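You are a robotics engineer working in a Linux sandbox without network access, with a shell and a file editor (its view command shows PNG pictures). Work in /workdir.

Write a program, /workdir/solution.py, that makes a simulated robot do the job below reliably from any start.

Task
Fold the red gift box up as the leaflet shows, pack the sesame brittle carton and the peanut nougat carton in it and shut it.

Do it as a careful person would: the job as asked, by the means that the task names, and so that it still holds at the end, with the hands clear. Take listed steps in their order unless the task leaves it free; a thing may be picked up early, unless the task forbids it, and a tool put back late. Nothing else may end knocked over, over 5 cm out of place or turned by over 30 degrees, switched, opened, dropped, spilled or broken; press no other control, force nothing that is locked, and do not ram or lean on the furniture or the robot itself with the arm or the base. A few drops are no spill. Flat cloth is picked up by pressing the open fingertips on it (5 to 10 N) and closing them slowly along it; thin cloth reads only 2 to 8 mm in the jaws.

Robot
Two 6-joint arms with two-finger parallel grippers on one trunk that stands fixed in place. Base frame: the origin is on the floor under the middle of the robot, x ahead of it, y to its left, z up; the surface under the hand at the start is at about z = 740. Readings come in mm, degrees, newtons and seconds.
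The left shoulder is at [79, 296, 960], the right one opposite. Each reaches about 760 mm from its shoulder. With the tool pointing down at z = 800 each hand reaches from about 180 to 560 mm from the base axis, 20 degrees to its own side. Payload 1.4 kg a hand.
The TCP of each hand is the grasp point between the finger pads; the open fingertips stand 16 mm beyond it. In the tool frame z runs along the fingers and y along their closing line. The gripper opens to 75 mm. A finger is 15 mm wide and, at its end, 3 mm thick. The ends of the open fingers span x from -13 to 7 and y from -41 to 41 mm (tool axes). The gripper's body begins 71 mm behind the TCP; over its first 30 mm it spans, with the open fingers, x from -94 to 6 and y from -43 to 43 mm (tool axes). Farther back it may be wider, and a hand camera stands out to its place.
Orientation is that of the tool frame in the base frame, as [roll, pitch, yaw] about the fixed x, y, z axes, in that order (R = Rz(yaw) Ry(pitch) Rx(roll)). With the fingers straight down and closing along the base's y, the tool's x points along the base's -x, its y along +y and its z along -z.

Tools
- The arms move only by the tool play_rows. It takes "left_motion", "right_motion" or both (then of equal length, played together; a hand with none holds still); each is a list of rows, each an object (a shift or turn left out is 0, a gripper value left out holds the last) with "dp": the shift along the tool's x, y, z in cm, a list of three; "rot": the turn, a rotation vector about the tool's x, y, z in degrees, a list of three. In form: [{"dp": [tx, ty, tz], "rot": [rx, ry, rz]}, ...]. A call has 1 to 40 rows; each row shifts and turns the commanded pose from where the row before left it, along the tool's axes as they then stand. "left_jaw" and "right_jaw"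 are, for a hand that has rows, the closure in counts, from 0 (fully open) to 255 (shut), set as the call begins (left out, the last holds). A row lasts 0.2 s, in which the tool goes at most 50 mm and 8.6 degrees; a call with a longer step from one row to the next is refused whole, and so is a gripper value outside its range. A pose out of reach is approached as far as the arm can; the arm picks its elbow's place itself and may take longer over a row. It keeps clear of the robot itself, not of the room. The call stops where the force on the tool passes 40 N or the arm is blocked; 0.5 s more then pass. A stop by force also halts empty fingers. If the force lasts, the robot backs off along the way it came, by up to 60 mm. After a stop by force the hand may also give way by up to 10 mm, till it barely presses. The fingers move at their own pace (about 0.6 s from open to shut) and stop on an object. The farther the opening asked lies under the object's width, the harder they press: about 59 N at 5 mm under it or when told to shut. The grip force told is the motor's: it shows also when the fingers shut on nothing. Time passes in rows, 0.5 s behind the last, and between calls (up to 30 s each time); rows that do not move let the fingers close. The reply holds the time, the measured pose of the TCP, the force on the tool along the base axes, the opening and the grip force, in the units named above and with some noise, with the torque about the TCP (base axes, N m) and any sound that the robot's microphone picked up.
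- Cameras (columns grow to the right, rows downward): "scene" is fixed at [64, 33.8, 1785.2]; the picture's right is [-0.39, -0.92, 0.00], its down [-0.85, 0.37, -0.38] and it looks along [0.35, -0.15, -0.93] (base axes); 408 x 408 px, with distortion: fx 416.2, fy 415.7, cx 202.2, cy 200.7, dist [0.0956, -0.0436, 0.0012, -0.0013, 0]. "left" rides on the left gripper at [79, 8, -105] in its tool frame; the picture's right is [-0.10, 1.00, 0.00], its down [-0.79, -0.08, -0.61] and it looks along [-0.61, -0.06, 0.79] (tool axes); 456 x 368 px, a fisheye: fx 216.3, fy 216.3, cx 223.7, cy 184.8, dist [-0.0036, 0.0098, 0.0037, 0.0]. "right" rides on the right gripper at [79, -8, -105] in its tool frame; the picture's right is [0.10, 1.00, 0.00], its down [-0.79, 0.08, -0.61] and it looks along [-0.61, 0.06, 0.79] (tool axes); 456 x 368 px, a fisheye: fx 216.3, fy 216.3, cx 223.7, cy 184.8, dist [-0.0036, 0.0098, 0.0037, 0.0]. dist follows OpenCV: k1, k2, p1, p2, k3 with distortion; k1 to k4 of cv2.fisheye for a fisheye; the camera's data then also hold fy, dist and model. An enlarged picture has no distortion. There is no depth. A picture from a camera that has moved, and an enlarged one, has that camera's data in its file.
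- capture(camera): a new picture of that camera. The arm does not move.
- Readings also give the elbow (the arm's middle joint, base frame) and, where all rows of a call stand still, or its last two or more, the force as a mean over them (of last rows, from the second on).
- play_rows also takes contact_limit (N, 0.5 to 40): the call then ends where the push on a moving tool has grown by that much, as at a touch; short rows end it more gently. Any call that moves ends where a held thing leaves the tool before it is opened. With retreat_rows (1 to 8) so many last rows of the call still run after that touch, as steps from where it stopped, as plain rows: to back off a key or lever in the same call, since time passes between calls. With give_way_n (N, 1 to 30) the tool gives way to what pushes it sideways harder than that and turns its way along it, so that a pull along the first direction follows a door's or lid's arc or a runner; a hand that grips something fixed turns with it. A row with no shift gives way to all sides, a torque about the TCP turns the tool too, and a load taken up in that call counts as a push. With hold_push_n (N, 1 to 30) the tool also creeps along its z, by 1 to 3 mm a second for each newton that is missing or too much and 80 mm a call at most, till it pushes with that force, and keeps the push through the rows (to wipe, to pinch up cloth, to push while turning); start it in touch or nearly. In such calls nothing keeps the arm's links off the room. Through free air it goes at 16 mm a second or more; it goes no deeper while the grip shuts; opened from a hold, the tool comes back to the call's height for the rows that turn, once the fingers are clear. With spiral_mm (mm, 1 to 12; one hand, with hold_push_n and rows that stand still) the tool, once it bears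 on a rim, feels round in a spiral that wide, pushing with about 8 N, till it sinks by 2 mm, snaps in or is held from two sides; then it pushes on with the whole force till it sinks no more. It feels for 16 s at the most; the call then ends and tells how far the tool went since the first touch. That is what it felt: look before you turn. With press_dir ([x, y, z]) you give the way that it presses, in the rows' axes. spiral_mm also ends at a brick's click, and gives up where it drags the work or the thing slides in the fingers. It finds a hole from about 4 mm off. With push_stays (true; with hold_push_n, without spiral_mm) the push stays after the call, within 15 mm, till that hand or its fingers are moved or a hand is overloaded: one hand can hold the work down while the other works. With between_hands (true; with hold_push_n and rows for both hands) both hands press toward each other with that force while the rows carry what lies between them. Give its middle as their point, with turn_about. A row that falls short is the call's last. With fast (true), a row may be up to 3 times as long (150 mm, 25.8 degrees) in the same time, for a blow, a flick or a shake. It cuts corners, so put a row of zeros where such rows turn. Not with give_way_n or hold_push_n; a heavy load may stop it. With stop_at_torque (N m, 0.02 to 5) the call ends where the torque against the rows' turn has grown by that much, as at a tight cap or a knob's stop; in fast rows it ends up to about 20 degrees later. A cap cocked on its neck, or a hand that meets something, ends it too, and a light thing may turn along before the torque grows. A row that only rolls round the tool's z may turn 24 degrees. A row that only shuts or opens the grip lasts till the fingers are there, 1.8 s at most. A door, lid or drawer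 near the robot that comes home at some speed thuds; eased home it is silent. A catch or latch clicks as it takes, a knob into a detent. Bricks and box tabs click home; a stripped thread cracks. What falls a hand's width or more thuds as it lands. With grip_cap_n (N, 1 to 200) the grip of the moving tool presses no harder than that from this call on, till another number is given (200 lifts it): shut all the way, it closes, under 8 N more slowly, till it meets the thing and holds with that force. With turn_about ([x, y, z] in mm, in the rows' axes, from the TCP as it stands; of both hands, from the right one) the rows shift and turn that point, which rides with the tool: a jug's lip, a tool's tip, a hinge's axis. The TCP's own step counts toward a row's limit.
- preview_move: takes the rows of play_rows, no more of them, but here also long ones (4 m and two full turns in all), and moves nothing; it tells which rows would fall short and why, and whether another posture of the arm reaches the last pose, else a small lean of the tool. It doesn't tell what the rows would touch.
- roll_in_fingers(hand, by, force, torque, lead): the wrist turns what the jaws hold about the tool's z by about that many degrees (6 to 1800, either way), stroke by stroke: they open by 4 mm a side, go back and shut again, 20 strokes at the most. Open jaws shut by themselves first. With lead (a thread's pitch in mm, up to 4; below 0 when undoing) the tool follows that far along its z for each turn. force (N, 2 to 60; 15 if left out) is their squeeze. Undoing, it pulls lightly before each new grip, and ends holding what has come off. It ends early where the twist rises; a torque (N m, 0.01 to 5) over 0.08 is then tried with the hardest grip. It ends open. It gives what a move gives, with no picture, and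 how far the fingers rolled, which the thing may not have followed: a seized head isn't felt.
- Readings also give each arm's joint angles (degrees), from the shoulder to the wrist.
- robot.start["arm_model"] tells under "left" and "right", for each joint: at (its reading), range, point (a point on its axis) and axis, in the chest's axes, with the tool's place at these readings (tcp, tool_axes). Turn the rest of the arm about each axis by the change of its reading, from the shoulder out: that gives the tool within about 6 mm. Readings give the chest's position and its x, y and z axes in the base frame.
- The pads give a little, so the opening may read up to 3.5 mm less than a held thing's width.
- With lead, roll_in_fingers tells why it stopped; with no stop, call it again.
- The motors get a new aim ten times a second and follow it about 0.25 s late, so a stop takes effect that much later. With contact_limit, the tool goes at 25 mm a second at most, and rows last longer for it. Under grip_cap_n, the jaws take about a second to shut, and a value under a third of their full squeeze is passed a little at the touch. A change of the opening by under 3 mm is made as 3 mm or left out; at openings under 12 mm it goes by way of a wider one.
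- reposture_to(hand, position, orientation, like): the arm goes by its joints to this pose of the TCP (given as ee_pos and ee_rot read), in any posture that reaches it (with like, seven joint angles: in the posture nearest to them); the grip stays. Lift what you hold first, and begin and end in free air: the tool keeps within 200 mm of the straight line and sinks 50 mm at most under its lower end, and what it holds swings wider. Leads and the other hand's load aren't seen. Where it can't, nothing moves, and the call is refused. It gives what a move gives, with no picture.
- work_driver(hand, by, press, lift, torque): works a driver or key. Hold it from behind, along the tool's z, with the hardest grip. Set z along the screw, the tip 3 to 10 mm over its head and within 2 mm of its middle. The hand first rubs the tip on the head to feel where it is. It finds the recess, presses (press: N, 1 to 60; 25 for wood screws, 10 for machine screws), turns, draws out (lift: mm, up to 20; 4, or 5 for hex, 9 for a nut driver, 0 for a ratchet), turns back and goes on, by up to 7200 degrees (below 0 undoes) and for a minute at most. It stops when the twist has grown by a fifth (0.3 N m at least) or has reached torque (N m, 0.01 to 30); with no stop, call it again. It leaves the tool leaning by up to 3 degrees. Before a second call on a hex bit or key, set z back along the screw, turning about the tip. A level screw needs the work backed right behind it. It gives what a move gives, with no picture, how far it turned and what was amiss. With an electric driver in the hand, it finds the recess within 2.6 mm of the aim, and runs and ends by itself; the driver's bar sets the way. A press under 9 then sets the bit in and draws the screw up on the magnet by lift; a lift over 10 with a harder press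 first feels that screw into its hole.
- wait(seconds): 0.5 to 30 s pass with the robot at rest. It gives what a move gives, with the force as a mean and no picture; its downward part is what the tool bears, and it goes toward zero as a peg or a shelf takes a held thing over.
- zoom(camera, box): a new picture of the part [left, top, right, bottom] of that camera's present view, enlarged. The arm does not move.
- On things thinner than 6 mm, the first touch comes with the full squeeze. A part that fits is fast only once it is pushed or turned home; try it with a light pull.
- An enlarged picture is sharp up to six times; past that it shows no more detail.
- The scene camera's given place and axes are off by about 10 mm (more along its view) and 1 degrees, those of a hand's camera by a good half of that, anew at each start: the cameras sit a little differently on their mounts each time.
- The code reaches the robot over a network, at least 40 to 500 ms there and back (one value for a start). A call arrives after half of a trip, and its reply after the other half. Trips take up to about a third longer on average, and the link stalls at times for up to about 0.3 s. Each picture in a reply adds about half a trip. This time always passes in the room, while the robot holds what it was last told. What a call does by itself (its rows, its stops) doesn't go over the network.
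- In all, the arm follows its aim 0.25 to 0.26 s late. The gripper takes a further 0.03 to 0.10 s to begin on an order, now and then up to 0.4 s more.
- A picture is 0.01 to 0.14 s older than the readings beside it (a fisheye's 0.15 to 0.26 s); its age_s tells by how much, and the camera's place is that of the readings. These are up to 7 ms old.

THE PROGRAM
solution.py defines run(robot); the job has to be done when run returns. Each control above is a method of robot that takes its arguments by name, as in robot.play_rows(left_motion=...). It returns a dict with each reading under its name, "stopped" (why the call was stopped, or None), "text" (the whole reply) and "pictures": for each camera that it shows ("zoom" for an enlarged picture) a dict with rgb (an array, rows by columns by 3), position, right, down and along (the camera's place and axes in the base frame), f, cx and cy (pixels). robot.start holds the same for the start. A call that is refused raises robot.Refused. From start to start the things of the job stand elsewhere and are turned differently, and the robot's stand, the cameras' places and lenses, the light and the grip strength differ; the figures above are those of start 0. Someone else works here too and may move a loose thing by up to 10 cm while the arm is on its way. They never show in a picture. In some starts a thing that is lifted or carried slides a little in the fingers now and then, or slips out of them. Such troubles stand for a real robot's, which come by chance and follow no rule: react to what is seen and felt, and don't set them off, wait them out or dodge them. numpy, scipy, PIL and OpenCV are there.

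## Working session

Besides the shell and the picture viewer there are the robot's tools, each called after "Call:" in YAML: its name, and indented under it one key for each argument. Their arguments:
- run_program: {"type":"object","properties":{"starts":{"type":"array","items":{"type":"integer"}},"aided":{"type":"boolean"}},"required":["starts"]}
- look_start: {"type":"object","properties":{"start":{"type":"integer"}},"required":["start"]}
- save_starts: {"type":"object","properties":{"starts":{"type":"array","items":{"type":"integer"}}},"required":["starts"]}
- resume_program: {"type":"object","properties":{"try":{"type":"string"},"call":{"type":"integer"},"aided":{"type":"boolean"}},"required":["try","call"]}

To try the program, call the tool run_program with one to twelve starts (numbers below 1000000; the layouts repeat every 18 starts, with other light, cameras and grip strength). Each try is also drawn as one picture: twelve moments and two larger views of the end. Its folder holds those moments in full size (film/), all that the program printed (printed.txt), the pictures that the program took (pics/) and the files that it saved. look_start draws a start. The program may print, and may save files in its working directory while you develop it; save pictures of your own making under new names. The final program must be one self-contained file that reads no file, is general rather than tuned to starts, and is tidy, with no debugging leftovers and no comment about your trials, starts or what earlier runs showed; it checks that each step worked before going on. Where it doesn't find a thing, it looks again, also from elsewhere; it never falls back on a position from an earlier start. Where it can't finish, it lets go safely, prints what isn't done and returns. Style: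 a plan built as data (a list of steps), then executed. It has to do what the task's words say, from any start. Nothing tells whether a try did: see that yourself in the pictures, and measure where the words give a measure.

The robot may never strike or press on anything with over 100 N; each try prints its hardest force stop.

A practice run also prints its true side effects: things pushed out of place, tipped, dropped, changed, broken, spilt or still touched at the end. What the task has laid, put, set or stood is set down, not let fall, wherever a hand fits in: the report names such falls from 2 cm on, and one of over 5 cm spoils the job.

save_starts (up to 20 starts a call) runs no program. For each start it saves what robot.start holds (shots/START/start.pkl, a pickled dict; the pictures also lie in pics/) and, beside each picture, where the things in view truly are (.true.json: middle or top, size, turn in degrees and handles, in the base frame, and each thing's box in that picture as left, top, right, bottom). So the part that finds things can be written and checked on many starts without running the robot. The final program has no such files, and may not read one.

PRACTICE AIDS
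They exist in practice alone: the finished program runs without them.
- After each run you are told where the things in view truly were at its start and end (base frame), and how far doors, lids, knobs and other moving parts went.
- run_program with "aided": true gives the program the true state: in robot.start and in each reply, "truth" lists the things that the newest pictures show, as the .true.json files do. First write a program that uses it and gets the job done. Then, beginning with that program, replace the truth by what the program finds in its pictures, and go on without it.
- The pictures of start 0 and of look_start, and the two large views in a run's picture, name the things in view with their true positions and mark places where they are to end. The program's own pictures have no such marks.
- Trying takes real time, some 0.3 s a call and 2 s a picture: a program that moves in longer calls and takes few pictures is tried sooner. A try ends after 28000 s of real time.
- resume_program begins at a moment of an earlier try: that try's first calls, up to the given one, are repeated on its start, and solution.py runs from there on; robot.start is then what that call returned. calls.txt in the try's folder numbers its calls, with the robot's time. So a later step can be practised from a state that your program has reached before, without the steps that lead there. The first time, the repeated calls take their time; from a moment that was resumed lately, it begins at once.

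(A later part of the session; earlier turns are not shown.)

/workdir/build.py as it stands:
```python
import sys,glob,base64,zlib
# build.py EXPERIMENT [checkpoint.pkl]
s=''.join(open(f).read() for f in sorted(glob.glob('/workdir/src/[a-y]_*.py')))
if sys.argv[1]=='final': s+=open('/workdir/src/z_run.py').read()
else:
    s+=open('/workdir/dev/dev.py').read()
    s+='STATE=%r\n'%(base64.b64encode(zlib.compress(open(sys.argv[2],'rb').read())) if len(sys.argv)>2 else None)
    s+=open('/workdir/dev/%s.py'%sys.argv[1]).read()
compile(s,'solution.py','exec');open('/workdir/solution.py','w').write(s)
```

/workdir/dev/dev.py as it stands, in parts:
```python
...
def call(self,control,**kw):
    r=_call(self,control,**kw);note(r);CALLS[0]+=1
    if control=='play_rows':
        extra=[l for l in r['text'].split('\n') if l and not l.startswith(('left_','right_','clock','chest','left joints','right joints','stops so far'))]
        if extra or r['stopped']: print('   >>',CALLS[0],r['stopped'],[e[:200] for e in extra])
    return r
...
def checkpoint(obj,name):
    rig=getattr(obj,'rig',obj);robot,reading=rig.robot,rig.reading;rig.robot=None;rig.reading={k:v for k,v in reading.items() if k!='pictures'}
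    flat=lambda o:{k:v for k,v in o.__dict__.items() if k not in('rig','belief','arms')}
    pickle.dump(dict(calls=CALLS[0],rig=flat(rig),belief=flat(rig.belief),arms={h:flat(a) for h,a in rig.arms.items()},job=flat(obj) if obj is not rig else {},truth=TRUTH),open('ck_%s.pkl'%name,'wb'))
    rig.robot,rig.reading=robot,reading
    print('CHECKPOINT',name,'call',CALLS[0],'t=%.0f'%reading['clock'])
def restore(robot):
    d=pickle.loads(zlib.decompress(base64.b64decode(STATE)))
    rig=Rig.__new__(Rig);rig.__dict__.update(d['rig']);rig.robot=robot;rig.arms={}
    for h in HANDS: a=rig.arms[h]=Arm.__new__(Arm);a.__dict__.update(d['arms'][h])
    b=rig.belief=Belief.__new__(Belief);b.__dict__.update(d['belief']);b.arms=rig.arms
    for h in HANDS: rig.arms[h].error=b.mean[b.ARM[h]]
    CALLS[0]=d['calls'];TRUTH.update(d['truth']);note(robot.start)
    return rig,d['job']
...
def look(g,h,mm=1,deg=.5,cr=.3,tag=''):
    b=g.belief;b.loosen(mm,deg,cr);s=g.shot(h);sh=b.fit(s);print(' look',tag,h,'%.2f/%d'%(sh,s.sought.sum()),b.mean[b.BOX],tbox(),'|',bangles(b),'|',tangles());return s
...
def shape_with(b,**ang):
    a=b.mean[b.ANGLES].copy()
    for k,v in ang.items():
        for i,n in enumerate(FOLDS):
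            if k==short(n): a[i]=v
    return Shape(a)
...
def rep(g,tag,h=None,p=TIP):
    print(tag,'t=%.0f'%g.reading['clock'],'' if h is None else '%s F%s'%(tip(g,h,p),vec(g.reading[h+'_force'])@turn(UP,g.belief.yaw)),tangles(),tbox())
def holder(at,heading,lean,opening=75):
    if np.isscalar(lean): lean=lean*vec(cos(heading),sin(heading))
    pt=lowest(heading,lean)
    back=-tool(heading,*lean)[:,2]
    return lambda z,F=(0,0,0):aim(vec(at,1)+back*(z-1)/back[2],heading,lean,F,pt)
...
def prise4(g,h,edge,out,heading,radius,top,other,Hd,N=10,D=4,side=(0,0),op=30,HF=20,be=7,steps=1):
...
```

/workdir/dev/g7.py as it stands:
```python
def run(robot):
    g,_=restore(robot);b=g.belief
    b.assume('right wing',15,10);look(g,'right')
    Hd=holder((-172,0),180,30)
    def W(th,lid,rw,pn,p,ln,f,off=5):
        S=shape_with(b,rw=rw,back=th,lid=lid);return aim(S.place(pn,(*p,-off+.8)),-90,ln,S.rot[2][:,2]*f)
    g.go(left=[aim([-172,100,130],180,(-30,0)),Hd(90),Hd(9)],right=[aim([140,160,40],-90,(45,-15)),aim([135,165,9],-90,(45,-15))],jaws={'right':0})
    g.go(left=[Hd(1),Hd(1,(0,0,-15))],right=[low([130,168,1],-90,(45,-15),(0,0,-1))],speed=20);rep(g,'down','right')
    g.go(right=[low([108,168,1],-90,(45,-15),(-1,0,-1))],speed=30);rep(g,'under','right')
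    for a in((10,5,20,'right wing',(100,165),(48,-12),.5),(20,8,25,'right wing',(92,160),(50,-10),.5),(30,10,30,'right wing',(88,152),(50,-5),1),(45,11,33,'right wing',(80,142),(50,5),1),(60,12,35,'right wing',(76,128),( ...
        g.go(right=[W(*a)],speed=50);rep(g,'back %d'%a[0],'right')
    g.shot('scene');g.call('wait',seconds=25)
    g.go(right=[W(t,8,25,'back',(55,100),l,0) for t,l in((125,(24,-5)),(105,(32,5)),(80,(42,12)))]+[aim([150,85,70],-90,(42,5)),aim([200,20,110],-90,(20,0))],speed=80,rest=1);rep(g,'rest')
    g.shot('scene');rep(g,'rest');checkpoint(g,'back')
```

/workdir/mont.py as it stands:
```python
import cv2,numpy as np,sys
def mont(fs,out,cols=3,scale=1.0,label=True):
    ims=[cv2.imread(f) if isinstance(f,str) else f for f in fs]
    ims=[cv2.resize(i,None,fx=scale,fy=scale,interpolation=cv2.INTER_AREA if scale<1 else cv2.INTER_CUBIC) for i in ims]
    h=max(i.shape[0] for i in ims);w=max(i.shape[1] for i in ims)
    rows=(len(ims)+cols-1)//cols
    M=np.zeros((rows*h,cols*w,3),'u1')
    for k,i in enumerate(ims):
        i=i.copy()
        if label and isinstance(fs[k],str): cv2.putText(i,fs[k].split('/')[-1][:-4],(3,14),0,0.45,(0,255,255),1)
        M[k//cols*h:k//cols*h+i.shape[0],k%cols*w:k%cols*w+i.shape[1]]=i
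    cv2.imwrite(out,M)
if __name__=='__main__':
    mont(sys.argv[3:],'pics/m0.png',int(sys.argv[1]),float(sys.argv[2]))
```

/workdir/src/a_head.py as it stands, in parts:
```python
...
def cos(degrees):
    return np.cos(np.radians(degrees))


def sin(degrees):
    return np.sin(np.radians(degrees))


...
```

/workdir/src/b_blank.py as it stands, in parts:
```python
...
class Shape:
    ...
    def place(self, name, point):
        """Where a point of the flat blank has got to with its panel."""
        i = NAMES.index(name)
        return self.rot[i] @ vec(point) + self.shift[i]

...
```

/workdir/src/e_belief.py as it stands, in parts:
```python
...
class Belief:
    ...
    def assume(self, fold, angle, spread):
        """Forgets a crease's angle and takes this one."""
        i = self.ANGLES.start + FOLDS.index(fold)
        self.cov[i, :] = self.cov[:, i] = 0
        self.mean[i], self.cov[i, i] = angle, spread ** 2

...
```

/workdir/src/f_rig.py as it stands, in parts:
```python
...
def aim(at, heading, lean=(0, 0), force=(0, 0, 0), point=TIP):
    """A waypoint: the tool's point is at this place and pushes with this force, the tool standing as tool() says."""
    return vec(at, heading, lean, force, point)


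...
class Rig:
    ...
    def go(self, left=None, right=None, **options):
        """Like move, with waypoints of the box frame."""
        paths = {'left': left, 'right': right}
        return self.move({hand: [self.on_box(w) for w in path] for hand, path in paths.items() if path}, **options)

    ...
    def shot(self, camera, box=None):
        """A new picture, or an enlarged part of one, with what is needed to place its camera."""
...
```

```bash
cd /workdir && cat > dev/g8.py <<'E'
def run(robot):
    g,_=restore(robot);b=g.belief
    prise4(g,'left',(-30,-111.8),(0,-1),180,58.3,54,'right',holder((5,60),0,28),side=(-18,0))
    b.assume('front',22,10);look(g,'left')
    g.go(right=[aim([180,120,80],-90,(10,-15))])
    prise4(g,'right',(119.7,168),(1,0),-90,49.7,54,'left',holder((-45,165),-145,25),side=(0,-15))
    b.assume('right wing',20,10);look(g,'right')
    Hd=holder((-25,-8),180,25,60)
    def W(th,lid,rw,pn,p,ln,f,off=5):
        S=shape_with(b,rw=rw,back=th,lid=lid);return aim(S.place(pn,(*p,-off+.8)),-90,ln,S.rot[2][:,2]*f)
    g.go(left=[Hd(80),Hd(9)],right=[aim([140,160,40],-90,(45,-15)),aim([135,165,9],-90,(45,-15))],jaws={'right':0,'left':60})
    g.go(left=[Hd(1),Hd(1,(0,0,-15))],right=[aim([130,168,6],-90,(45,-15)),aim([106,168,6],-90,(45,-15))],speed=20);rep(g,'under','right')
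    for a in((10,5,28,'right wing',(100,165),(48,-12),.5),(20,8,30,'right wing',(94,160),(50,-10),.5),(32,10,32,'right wing',(90,152),(50,-5),1),(45,11,33,'right wing',(86,144),(50,0),1),(60,12,33,'right wing',(82,136),(48,5),1.5),(74,12,33,'right wing',(80,130),(46,10),1.5)):
        g.go(right=[W(*a)],speed=50);rep(g,'back %d'%a[0],'right')
    g.call('wait',seconds=10)
    g.go(right=[W(55,8,25,'right wing',(84,138),(48,5),0),W(36,5,25,'right wing',(90,145),(48,0),0,8)],speed=60,rest=1);rep(g,'rest')
    H2=holder((-172,-5),180,30)
    g.go(left=[Hd(1),Hd(90),H2(90),H2(9)],jaws={'left':75});g.go(left=[H2(1),H2(1,(0,0,-15))],speed=20);checkpoint(g,'back1')
    for a in((50,8,28,'right wing',(82,138),(50,5),1),(62,12,33,'right wing',(76,126),(48,10),1.5),(72,10,25,'back',(68,108),(44,12),2),(85,8,25,'back',(62,100),(40,15),2.5),(110,8,25,'back',(55,100),(30,5),3),(130,8,25,'back',(55,100),(24,-5),3),(146,8,25,'back',(55,100),(20,-10),3)):
        g.go(right=[W(*a)],speed=50);rep(g,'back %d'%a[0],'right')
    g.shot('scene');g.call('wait',seconds=25)
    g.go(right=[W(t,8,25,'back',(55,100),l,0) for t,l in((125,(24,-5)),(105,(32,5)),(80,(42,12)))]+[aim([150,85,70],-90,(42,5)),aim([200,20,110],-90,(20,0))],speed=80,rest=1);rep(g,'rest')
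    F=lambda th,f=0:aim(shape_with(b,front=th).place('front',(30,-99.5,-2)),0,(10,-25),[0,f*sin(th),f*cos(th)])
    g.go(right=[aim([60,-130,100],0,(10,-25)),aim([30,-125,10],0,(10,-25))])
    g.go(right=[aim([30,-108,12],0,(10,-25))]+[F(t,np.interp(t,[30,100],[1,3])) for t in(35,50,65,80,95,110,122,134,146)],speed=50,rest=1);rep(g,'front','right')
    g.call('wait',seconds=25)
    g.go(right=[F(t) for t in(120,100,75)]+[aim([40,-80,110],0,(10,-25))],speed=80,rest=1)
    for n,v in(('front',87),('back',87),('lid',5),('right wing',22)): b.assume(n,v,5)
    look(g,'right');g.shot('scene');rep(g,'rest');checkpoint(g,'walls')
E
python3 build.py g8 runs/022_start14/ck_placed.pkl
```

```text
(no output)
```

Call:
resume_program:
  try: "022_start14"
  call: 33
  aided: true

```text
start 14: the program ran to its end; ended at 205 s after 45 calls; force stops 0; side effects: gift box left inner is still touched; picture: runs/032_start14/film.png
truly, at the start (base frame, mm): red gift box middle [423.0, 9.0, 741.0], turned -83.0 degrees; sesame brittle carton middle [407.0, 272.0, 749.0], turned 161.0 degrees; red gift box inside top [427.0, 9.0, 742.0], turned -83.0 degrees; peanut nougat carton middle [515.0, 231.0, 749.0], turned -90.0 degrees; price ticket middle [436.0, -440.0, 768.0], turned -90.0 degrees; ticket rest middle [435.0, -440.0, 749.0], turned -90.0 degrees; catch cup middle [385.0, -549.0, 757.0], turned -82.0 degrees; wheel housing middle [515.0, -540.0, 783.0], turned -96.0 degrees; red gift box left inner wall middle [403.0, 177.0, 741.0], turned to 0.0 degrees (shut 90.0, open 0.0); red gift box left wall top middle [406.0, 147.0, 741.0], turned to 0.0 degrees (shut 90.0, open 0.0); red gift box left front ear middle [331.0, 98.0, 741.0], turned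 to -0.0 degrees (shut 90.0, open 0.0); red gift box left outer wall middle [410.0, 116.0, 741.0], turned to -0.0 degrees (shut 90.0, open 0.0); green lead middle [422.0, 440.0, 742.0]; dispenser stand middle [483.0, -680.0, 790.0], turned -90.0 degrees; red gift box left back ear middle [491.0, 117.0, 741.0], turned to 0.0 degrees (shut 90.0, open 0.0); red gift box front wall middle [342.0, -1.0, 741.0], turned to 0.0 degrees (shut 90.0, open 0.0)
truly, at the end (base frame, mm): red gift box middle [403.0, -1.0, 741.0], turned -87.0 degrees; sesame brittle carton middle [407.0, 272.0, 749.0], turned 161.0 degrees; red gift box inside top [407.0, -1.0, 742.0], turned -87.0 degrees; peanut nougat carton middle [515.0, 231.0, 749.0], turned -90.0 degrees; red gift box left inner wall middle [395.0, 169.0, 741.0], turned to 0.5 degrees (shut 90.0, open 0.0); red gift box left wall top middle [397.0, 138.0, 741.0], turned to -0.4 degrees (shut 90.0, open 0.0); red gift box left outer wall middle [398.0, 106.0, 741.0], turned to -0.0 degrees (shut 90.0, open 0.0); red gift box left front ear middle [342.0, 96.0, 768.0], turned to -0.9 degrees (shut 90.0, open 0.0); red gift box front wall middle [347.0, -3.0, 769.0], turned to 84.7 degrees (shut 90.0, open 0.0); red gift box right front ear middle [351.0, -103.0, 768.0], turned to -0.9 degrees (shut 90.0, open 0.0); red gift box left back ear middle [479.0, 102.0, 741.0], turned to 0.2 degrees (shut 90.0, open 0.0); red gift box right outer wall middle [408.0, -108.0, 741.0], turned to 0.0 degrees (shut 90.0, open 0.0); red gift box right wall top middle [409.0, -140.0, 741.0], turned to 0.0 degrees (shut 90.0, open 0.0); red gift box left lid wing middle [564.0, 98.0, 741.0], turned to 0.4 degrees (shut 90.0, open 0.0);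 red gift box right inner wall middle [411.0, -170.0, 741.0], turned to -0.0 degrees (shut 90.0, open 0.0); red gift box back wall middle [486.0, 3.0, 741.0], turned to 0.0 degrees (shut 90.0, open 0.0)
truly, parts that move: red gift box left inner wall turns from 90 (shut) to 0 (open) degrees: 0 at the start, 0 to 0.5 on the way, 0.5 at the end; red gift box left wall top turns from 90 (shut) to 0 (open) degrees: 0 at the start, -0.4 to 0.1 on the way, -0.4 at the end; red gift box left front ear turns from 90 (shut) to 0 (open) degrees: -0 at the start, -5 to -0 on the way, -0.9 at the end; red gift box left outer wall turns from 90 (shut) to 0 (open) degrees: -0 at the start, -0 to 0.1 on the way, -0 at the end; red gift box left back ear turns from 90 (shut) to 0 (open) degrees: 0 at the start, 0 to 0.2 on the way, 0.2 at the end; red gift box front wall turns from 90 (shut) to 0 (open) degrees: 0 at the start, 0 to 142.2 on the way, 84.7 at the end; red gift box right outer wall turns from 90 (shut) to 0 (open) degrees: -0 at the start, -0 to 0.2 on the way, 0 at the end; red gift box right wall top turns from 90 (shut) to 0 (open) degrees: 0.1 at the start, 0 to 0.1 on the way, 0 at the end
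t 54 t=65 [-32.9 -86.4  41.2] F[-0.2 -4.  -1.5] front=50.7 ([396.0, 0.0, 741.0], -88.0, 0)
 rest t=71  front=22.7 ([396.0, 0.0, 741.0], -88.0, 0)
 look  left 0.99/121 [395.1  -1.2 -88.4] ([396.0, 0.0, 741.0], -88.0, 0) | front=22.2(1.3) | front=22.7
engaged t=84 [113.3 163.6   0.8] F[11.3 -4.9  4.6]  ([396.0, 0.0, 741.0], -88.0, 0)
 at 54 t=87 [108.  163.7  24.3] F[ 8.2 -4.1  2.5] rw=28.7 ([396.0, 0.0, 741.0], -88.0, 0)
 rest t=92  rw=9.1 ([395.0, 0.0, 741.0], -88.0, 0)
 look  right 0.99/111 [395.7  -0.5 -88.3] ([395.0, 0.0, 741.0], -88.0, 0) | front=22.0(1.2) rw=9.1(1.0) | rw=9.1
under t=98 [114.4 168.4   4. ] F[2.6 0.1 2.6] front=22.7 rw=10.7 ([396.0, 0.0, 741.0], -88.0, 0)
back 10 t=100 [106.4 166.6  30.9] F[ 1.9  0.  -2.1] front=22.7 back=1.9 lid=1.1 rw=37.5 ([396.0, 0.0, 741.0], -88.0, 0)
back 20 t=101 [ 97.2 150.5  47.5] F[ 0.9  2.8 -0.4] front=22.7 back=6.1 lid=4.4 rw=52.0 ([396.0, 0.0, 741.0], -88.0, 0)
back 32 t=103 [ 87.8 125.6  64. ] F[-0.7 -0.4 -1.3] front=22.7 rw=22.6 ([396.0, 0.0, 741.0], -88.0, 0)
back 45 t=104 [ 84.9 105.   70.6] F[ 0.8  0.4 -0.8] front=22.7 rw=22.6 ([396.0, 0.0, 741.0], -88.0, 0)
back 60 t=105 [80.  81.8 76.3] F[ 0.1 -2.8 -0.7] front=22.7 rw=22.6 ([396.0, 0.0, 741.0], -88.0, 0)
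back 74 t=106 [78.5 61.4 76.1] F[ 0.9 -6.1  0.5] front=22.7 rw=22.6 ([396.0, 0.0, 741.0], -88.0, 0)
rest t=119  front=22.6 rw=22.5 ([396.0, 0.0, 741.0], -88.0, 0)
CHECKPOINT back1 call 62 t=128
back 50 t=129 [ 81.  103.2  69.4] F[0.1 4.9 0.1] rw=22.5 ([399.0, -1.0, 741.0], -88.0, 0)
back 62 t=130 [75.6 80.4 69.5] F[0.6 2.6 0.2] rw=22.5 ([399.0, -1.0, 741.0], -88.0, 0)
back 72 t=131 [65.9 65.3 53. ] F[0.1 1.1 0.2] rw=22.5 ([399.0, -1.0, 741.0], -88.0, 0)
back 85 t=132 [61.1 48.6 47.2] F[ 0.7 -8.4 -0.1] rw=22.5 ([399.0, -1.0, 741.0], -88.0, 0)
back 110 t=134 [56.7 22.5 39.9] F[-1.1  6.4 -1.4] front=19.9 ([399.0, -1.0, 741.0], -88.0, 0)
back 130 t=135 [60.7  6.4 28.8] F[-1.   3.1 -1.5] front=19.9 ([399.0, -1.0, 741.0], -88.0, 0)
back 146 t=136 [62.3 -2.  19.2] F[-0.8  4.2 -1.8] front=19.9 ([399.0, -1.0, 741.0], -88.0, 0)
rest t=167  front=19.9 ([400.0, -1.0, 741.0], -88.0, 0)
front t=176 [ 32.5 -14.9  29.2] F[ 2.2 -3.8  2.5] front=140.9 lfe=-2.2 rfe=-2.2 ([403.0, -1.0, 741.0], -87.0, 0)
 look  right 0.07/184 [395.7  -0.5 -88.3] ([403.0, -1.0, 741.0], -87.0, 0) | front=87.0(5.0) back=87.0(5.0) lid=5.0(5.0) rw=22.0(5.0) | front=84.7 lfe=-0.9 rfe=-0.9
rest t=204  front=84.7 lfe=-0.9 rfe=-0.9 ([403.0, -1.0, 741.0], -87.0, 0)
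CHECKPOINT walls call 78 t=204
```

```bash
cd /workdir && ls runs/032_start14/pics | tail -8; ls runs/032_start14/pics | wc -l; python3 mont.py 2 1.6 $(ls runs/032_start14/pics/*right.png | tail -1) $(ls runs/032_start14/pics/*scene.png | tail -1)
```

```text
065_right.json
065_right.png
090_scene.json
090_scene.png
100_right.json
100_right.png
101_scene.json
101_scene.png
20
```

View /workdir/pics/m0.png

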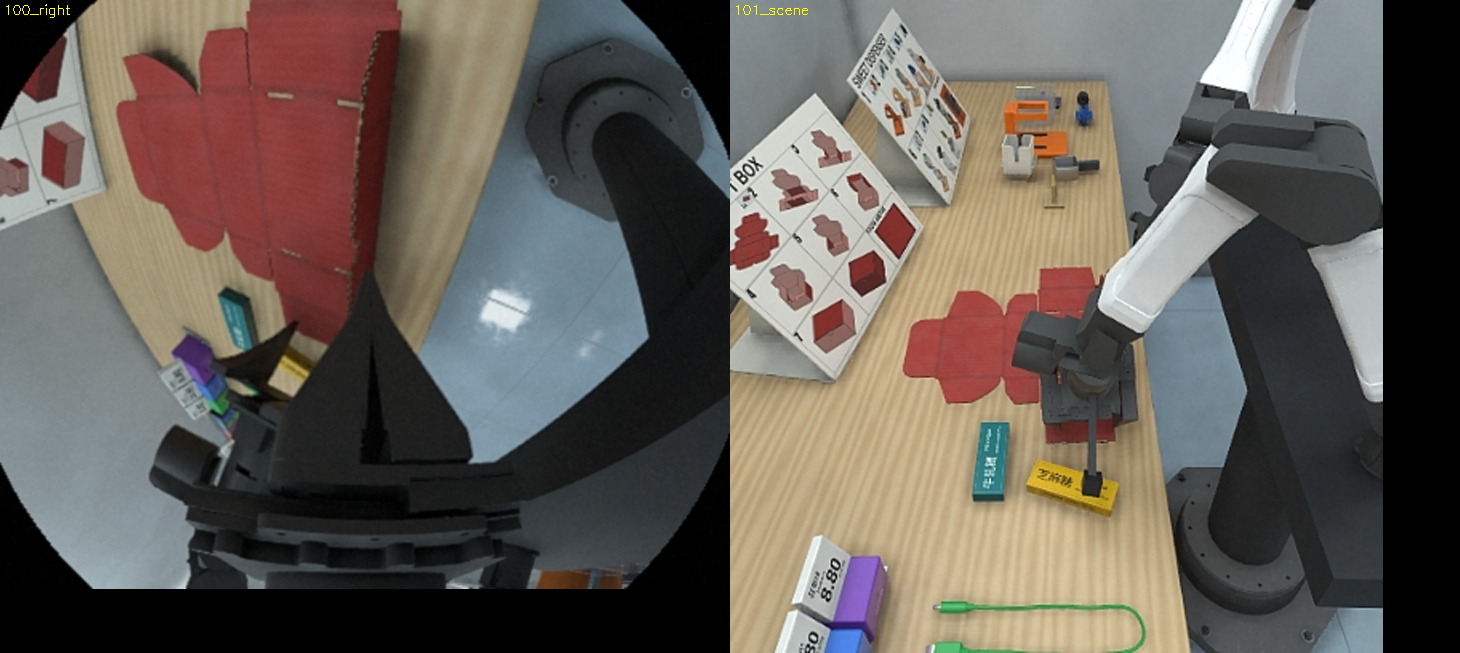

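```bash
cd /workdir; ls; ls src dev; wc -l src/* dev/*; cat src/a_head.py src/b_blank.py
```

```text
build.py
dev
mont.py
pics
rect.py
runs
shots
show_truth.py
solution.py
src
start0
sub.py
dev:
armfit.py
armfit2.py
armfit3.py
armfit4.py
chk.py
clear.py
dev.py
e1.py
e2.py
e3.py
e4.py
e5.py
e6.py
e7.py
e8.py
e9.py
f1.py
f2.py
f3.py
f4.py
f5.py
f6.py
g1.py
g2.py
g3.py
g4.py
g5.py
g6.py
g7.py
g8.py
kin.py
lib0.py
lib1.py
ot.py
plan.py
runs.sh
vis.py
vt.py

src:
a_head.py
b_blank.py
c_view.py
d_arm.py
e_belief.py
f_rig.py
    58 src/a_head.py
   109 src/b_blank.py
   118 src/c_view.py
    75 src/d_arm.py
   138 src/e_belief.py
   168 src/f_rig.py
    27 dev/armfit.py
    35 dev/armfit2.py
    32 dev/armfit3.py
    39 dev/armfit4.py
    10 dev/chk.py
    34 dev/clear.py
   154 dev/dev.py
    22 dev/e1.py
    22 dev/e2.py
    24 dev/e3.py
    25 dev/e4.py
    22 dev/e5.py
    26 dev/e6.py
    31 dev/e7.py
    17 dev/e8.py
    27 dev/e9.py
    17 dev/f1.py
    22 dev/f2.py
    21 dev/f3.py
    17 dev/f4.py
    14 dev/f5.py
    11 dev/f6.py
    13 dev/g1.py
    18 dev/g2.py
    15 dev/g3.py
    31 dev/g4.py
    16 dev/g5.py
     9 dev/g6.py
    14 dev/g7.py
    29 dev/g8.py
    31 dev/kin.py
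    61 dev/lib0.py
    78 dev/lib1.py
     7 dev/ot.py
    53 dev/plan.py
     1 dev/runs.sh
   184 dev/vis.py
    14 dev/vt.py
  1889 total
"""Folds the red gift box from its flat blank, packs the two cartons and shuts the lid.

Lengths are in mm and angles in degrees. The box frame has its origin in the middle of the box's floor,
on the table, with y toward the lid and z up.
"""
import cv2
import numpy as np
from scipy.spatial.transform import Rotation

HANDS = ('left', 'right')
TABLE = 740.0
UP = np.array([0.0, 0.0, 1.0])


class GiveUp(Exception):
    """A step did not work, even when tried again."""


def vec(*parts):
    return np.hstack(parts).astype(float)


def unit(v):
    return v / (np.linalg.norm(v, axis=-1, keepdims=True) + 1e-12)


def turn(axis, degrees):
    x, y, z = axis
    k = np.array([[0, -z, y], [z, 0, -x], [-y, x, 0]])
    a = np.radians(degrees)
    return np.eye(3) + np.sin(a) * k + (1 - np.cos(a)) * k @ k


def matrix(rotvec):
    return turn(unit(np.asarray(rotvec, float)), np.linalg.norm(rotvec))


def rotvec(rot):
    return np.degrees(Rotation.from_matrix(rot).as_rotvec())


def wrap(angle, period=360):
    return (angle + period / 2) % period - period / 2


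def cos(degrees):
    return np.cos(np.radians(degrees))


def sin(degrees):
    return np.sin(np.radians(degrees))


def tool(heading, lean_x=0.0, lean_y=0.0):
    """Fingers down with the camera toward heading, then the wrist leaned toward x and y."""
    return matrix([-lean_y, lean_x, 0]) @ turn(UP, heading) @ np.diag([1.0, -1.0, -1.0])


# ---------------------------------------------------------------- the blank

CARD = 1.6


def blank_panels():
    """name: (parent, point on its crease, axis of its crease, outline), on the flat blank."""
    def rect(x0, x1, y0, y1):
        return [(x0, y0), (x1, y0), (x1, y1), (x0, y1)]

    def mirrored(points, sx, sy=1):
        return [(sx * x, sy * y) for x, y in points]

    ear = [(76, 55.9), (121, 55.9), (124.9, 59.8), (124.9, 94), (100.4, 108.3), (76, 110)]
    wing = [(70, 113.2), (77, 114.2), (86, 118), (94.4, 124.2), (103, 133.2), (119.7, 157.5), (119.7, 194), (70, 211.8)]
    tuck = [(66, 216.4), (66, 247.5), (64.2, 255.6), (59.3, 262.8), (52.3, 267.6), (44, 269.3)]
    inner = [(141, -51.2), (197, -48.2), (197, 48.2), (141, 51.2)]
    panels = {'floor': (None, None, None, rect(-78, 78, -53.5, 53.5)),
              'front': ('floor', (0, -53.5), (-1, 0), rect(-76, 76, -111.8, -53.5)),
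              'back': ('floor', (0, 53.5), (1, 0), rect(-76, 76, 53.5, 111.6)),
              'lid': ('back', (0, 111.6), (1, 0), rect(-70.3, 70.3, 111.6, 216.4)),
              'tuck': ('lid', (0, 216.4), (1, 0), tuck + mirrored(tuck[::-1], -1))}
    for side, s in (('left', -1), ('right', 1)):
        axis = (0, -s)
        panels[side + ' outer'] = ('floor', (s * 78, 0), axis, mirrored(rect(78, 136.2, -54.3, 54.3), s))
        panels[side + ' top'] = (side + ' outer', (s * 136.2, 0), axis, mirrored(rect(136.2, 141, -51.3, 51.3), s))
        panels[side + ' inner'] = (side + ' top', (s * 141, 0), axis, mirrored(inner, s))
        panels[side + ' front ear'] = ('front', (s * 76, 0), axis, mirrored(ear, s, -1))
        panels[side + ' back ear'] = ('back', (s * 76, 0), axis, mirrored(ear, s))
        panels[side + ' wing'] = ('lid', (s * 70, 0), axis, mirrored(wing, s))
    return panels


def anticlockwise(points):
    p = np.array(points, float)
    q = np.roll(p, -1, 0)
    return p if (p[:, 0] * q[:, 1] - p[:, 1] * q[:, 0]).sum() > 0 else p[::-1]


PANELS = blank_panels()
NAMES = list(PANELS)
FOLDS = NAMES[1:]
OUTLINES = [anticlockwise(PANELS[name][3]) for name in NAMES]


def carried_by():
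    """1 where the panel (row) moves with the fold (column)."""
    table = np.zeros((len(NAMES), len(FOLDS)))
    for row, name in enumerate(NAMES):
        while name != 'floor':
            table[row, FOLDS.index(name)] = 1
            name = PANELS[name][0]
    return table


def edge_samples(gap=4.0):
    """Rows of panel number, place and direction along all straight edges of the blank."""
    rows = []
    for i, outline in enumerate(OUTLINES):
        for a, b in zip(outline, np.roll(outline, -1, 0)):
            length, d = np.linalg.norm(b - a), unit(b - a)
            count = max(1, int((length - 3) / gap))
            for u in (np.arange(count) + 0.5) / count:
                p = a + d * (1.5 + u * (length - 3))
                notch = NAMES[i] == 'front' and p[1] < -111 and abs(p[0]) < 13
                tab = abs(p[0]) > 196 and 16 < abs(p[1]) < 41
                if not notch and not tab:
                    rows.append((i, *p, *d))
    return np.array(rows)


CARRIED = carried_by()
EDGES = edge_samples()


class Shape:
    """The blank in the box frame with its creases at the given angles."""

    def __init__(self, angles):
        self.rot, self.shift, self.pivot, self.axis = [np.eye(3)], [np.zeros(3)], [], []
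        for name, angle in zip(FOLDS, angles):
            parent, at, axis, _ = PANELS[name]
            rot, shift = self.rot[NAMES.index(parent)], self.shift[NAMES.index(parent)]
            at, axis = vec(at, CARD / 2), vec(axis, 0)
            fold = turn(axis, angle)
            self.rot.append(rot @ fold)
            self.shift.append(shift + rot @ (at - fold @ at))
            self.pivot.append(shift + rot @ at)
            self.axis.append(rot @ axis)
        self.rot, self.shift, self.pivot, self.axis = map(np.array, (self.rot, self.shift, self.pivot, self.axis))

    def place(self, name, point):
        """Where a point of the flat blank has got to with its panel."""
        i = NAMES.index(name)
        return self.rot[i] @ vec(point) + self.shift[i]

    def first_hit(self, origin, rays):
        """How far along each ray the nearest panel is (inf for none)."""
        best = np.full(len(rays), np.inf)
        for outline, rot, shift in zip(OUTLINES, self.rot, self.shift):
            o, d = (origin - shift) @ rot, rays @ rot
            far = (CARD / 2 - o[2]) / np.where(np.abs(d[:, 2]) < 1e-9, 1e-9, d[:, 2])
            side = np.roll(outline, -1, 0) - outline
            out = np.c_[side[:, 1], -side[:, 0]]
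            within = ((o[:2] + far[:, None] * d[:, :2]) @ out.T - (outline * out).sum(1)).max(1) <= 0
            best = np.where(within & (far > 0) & (far < best), far, best)
        return best
```

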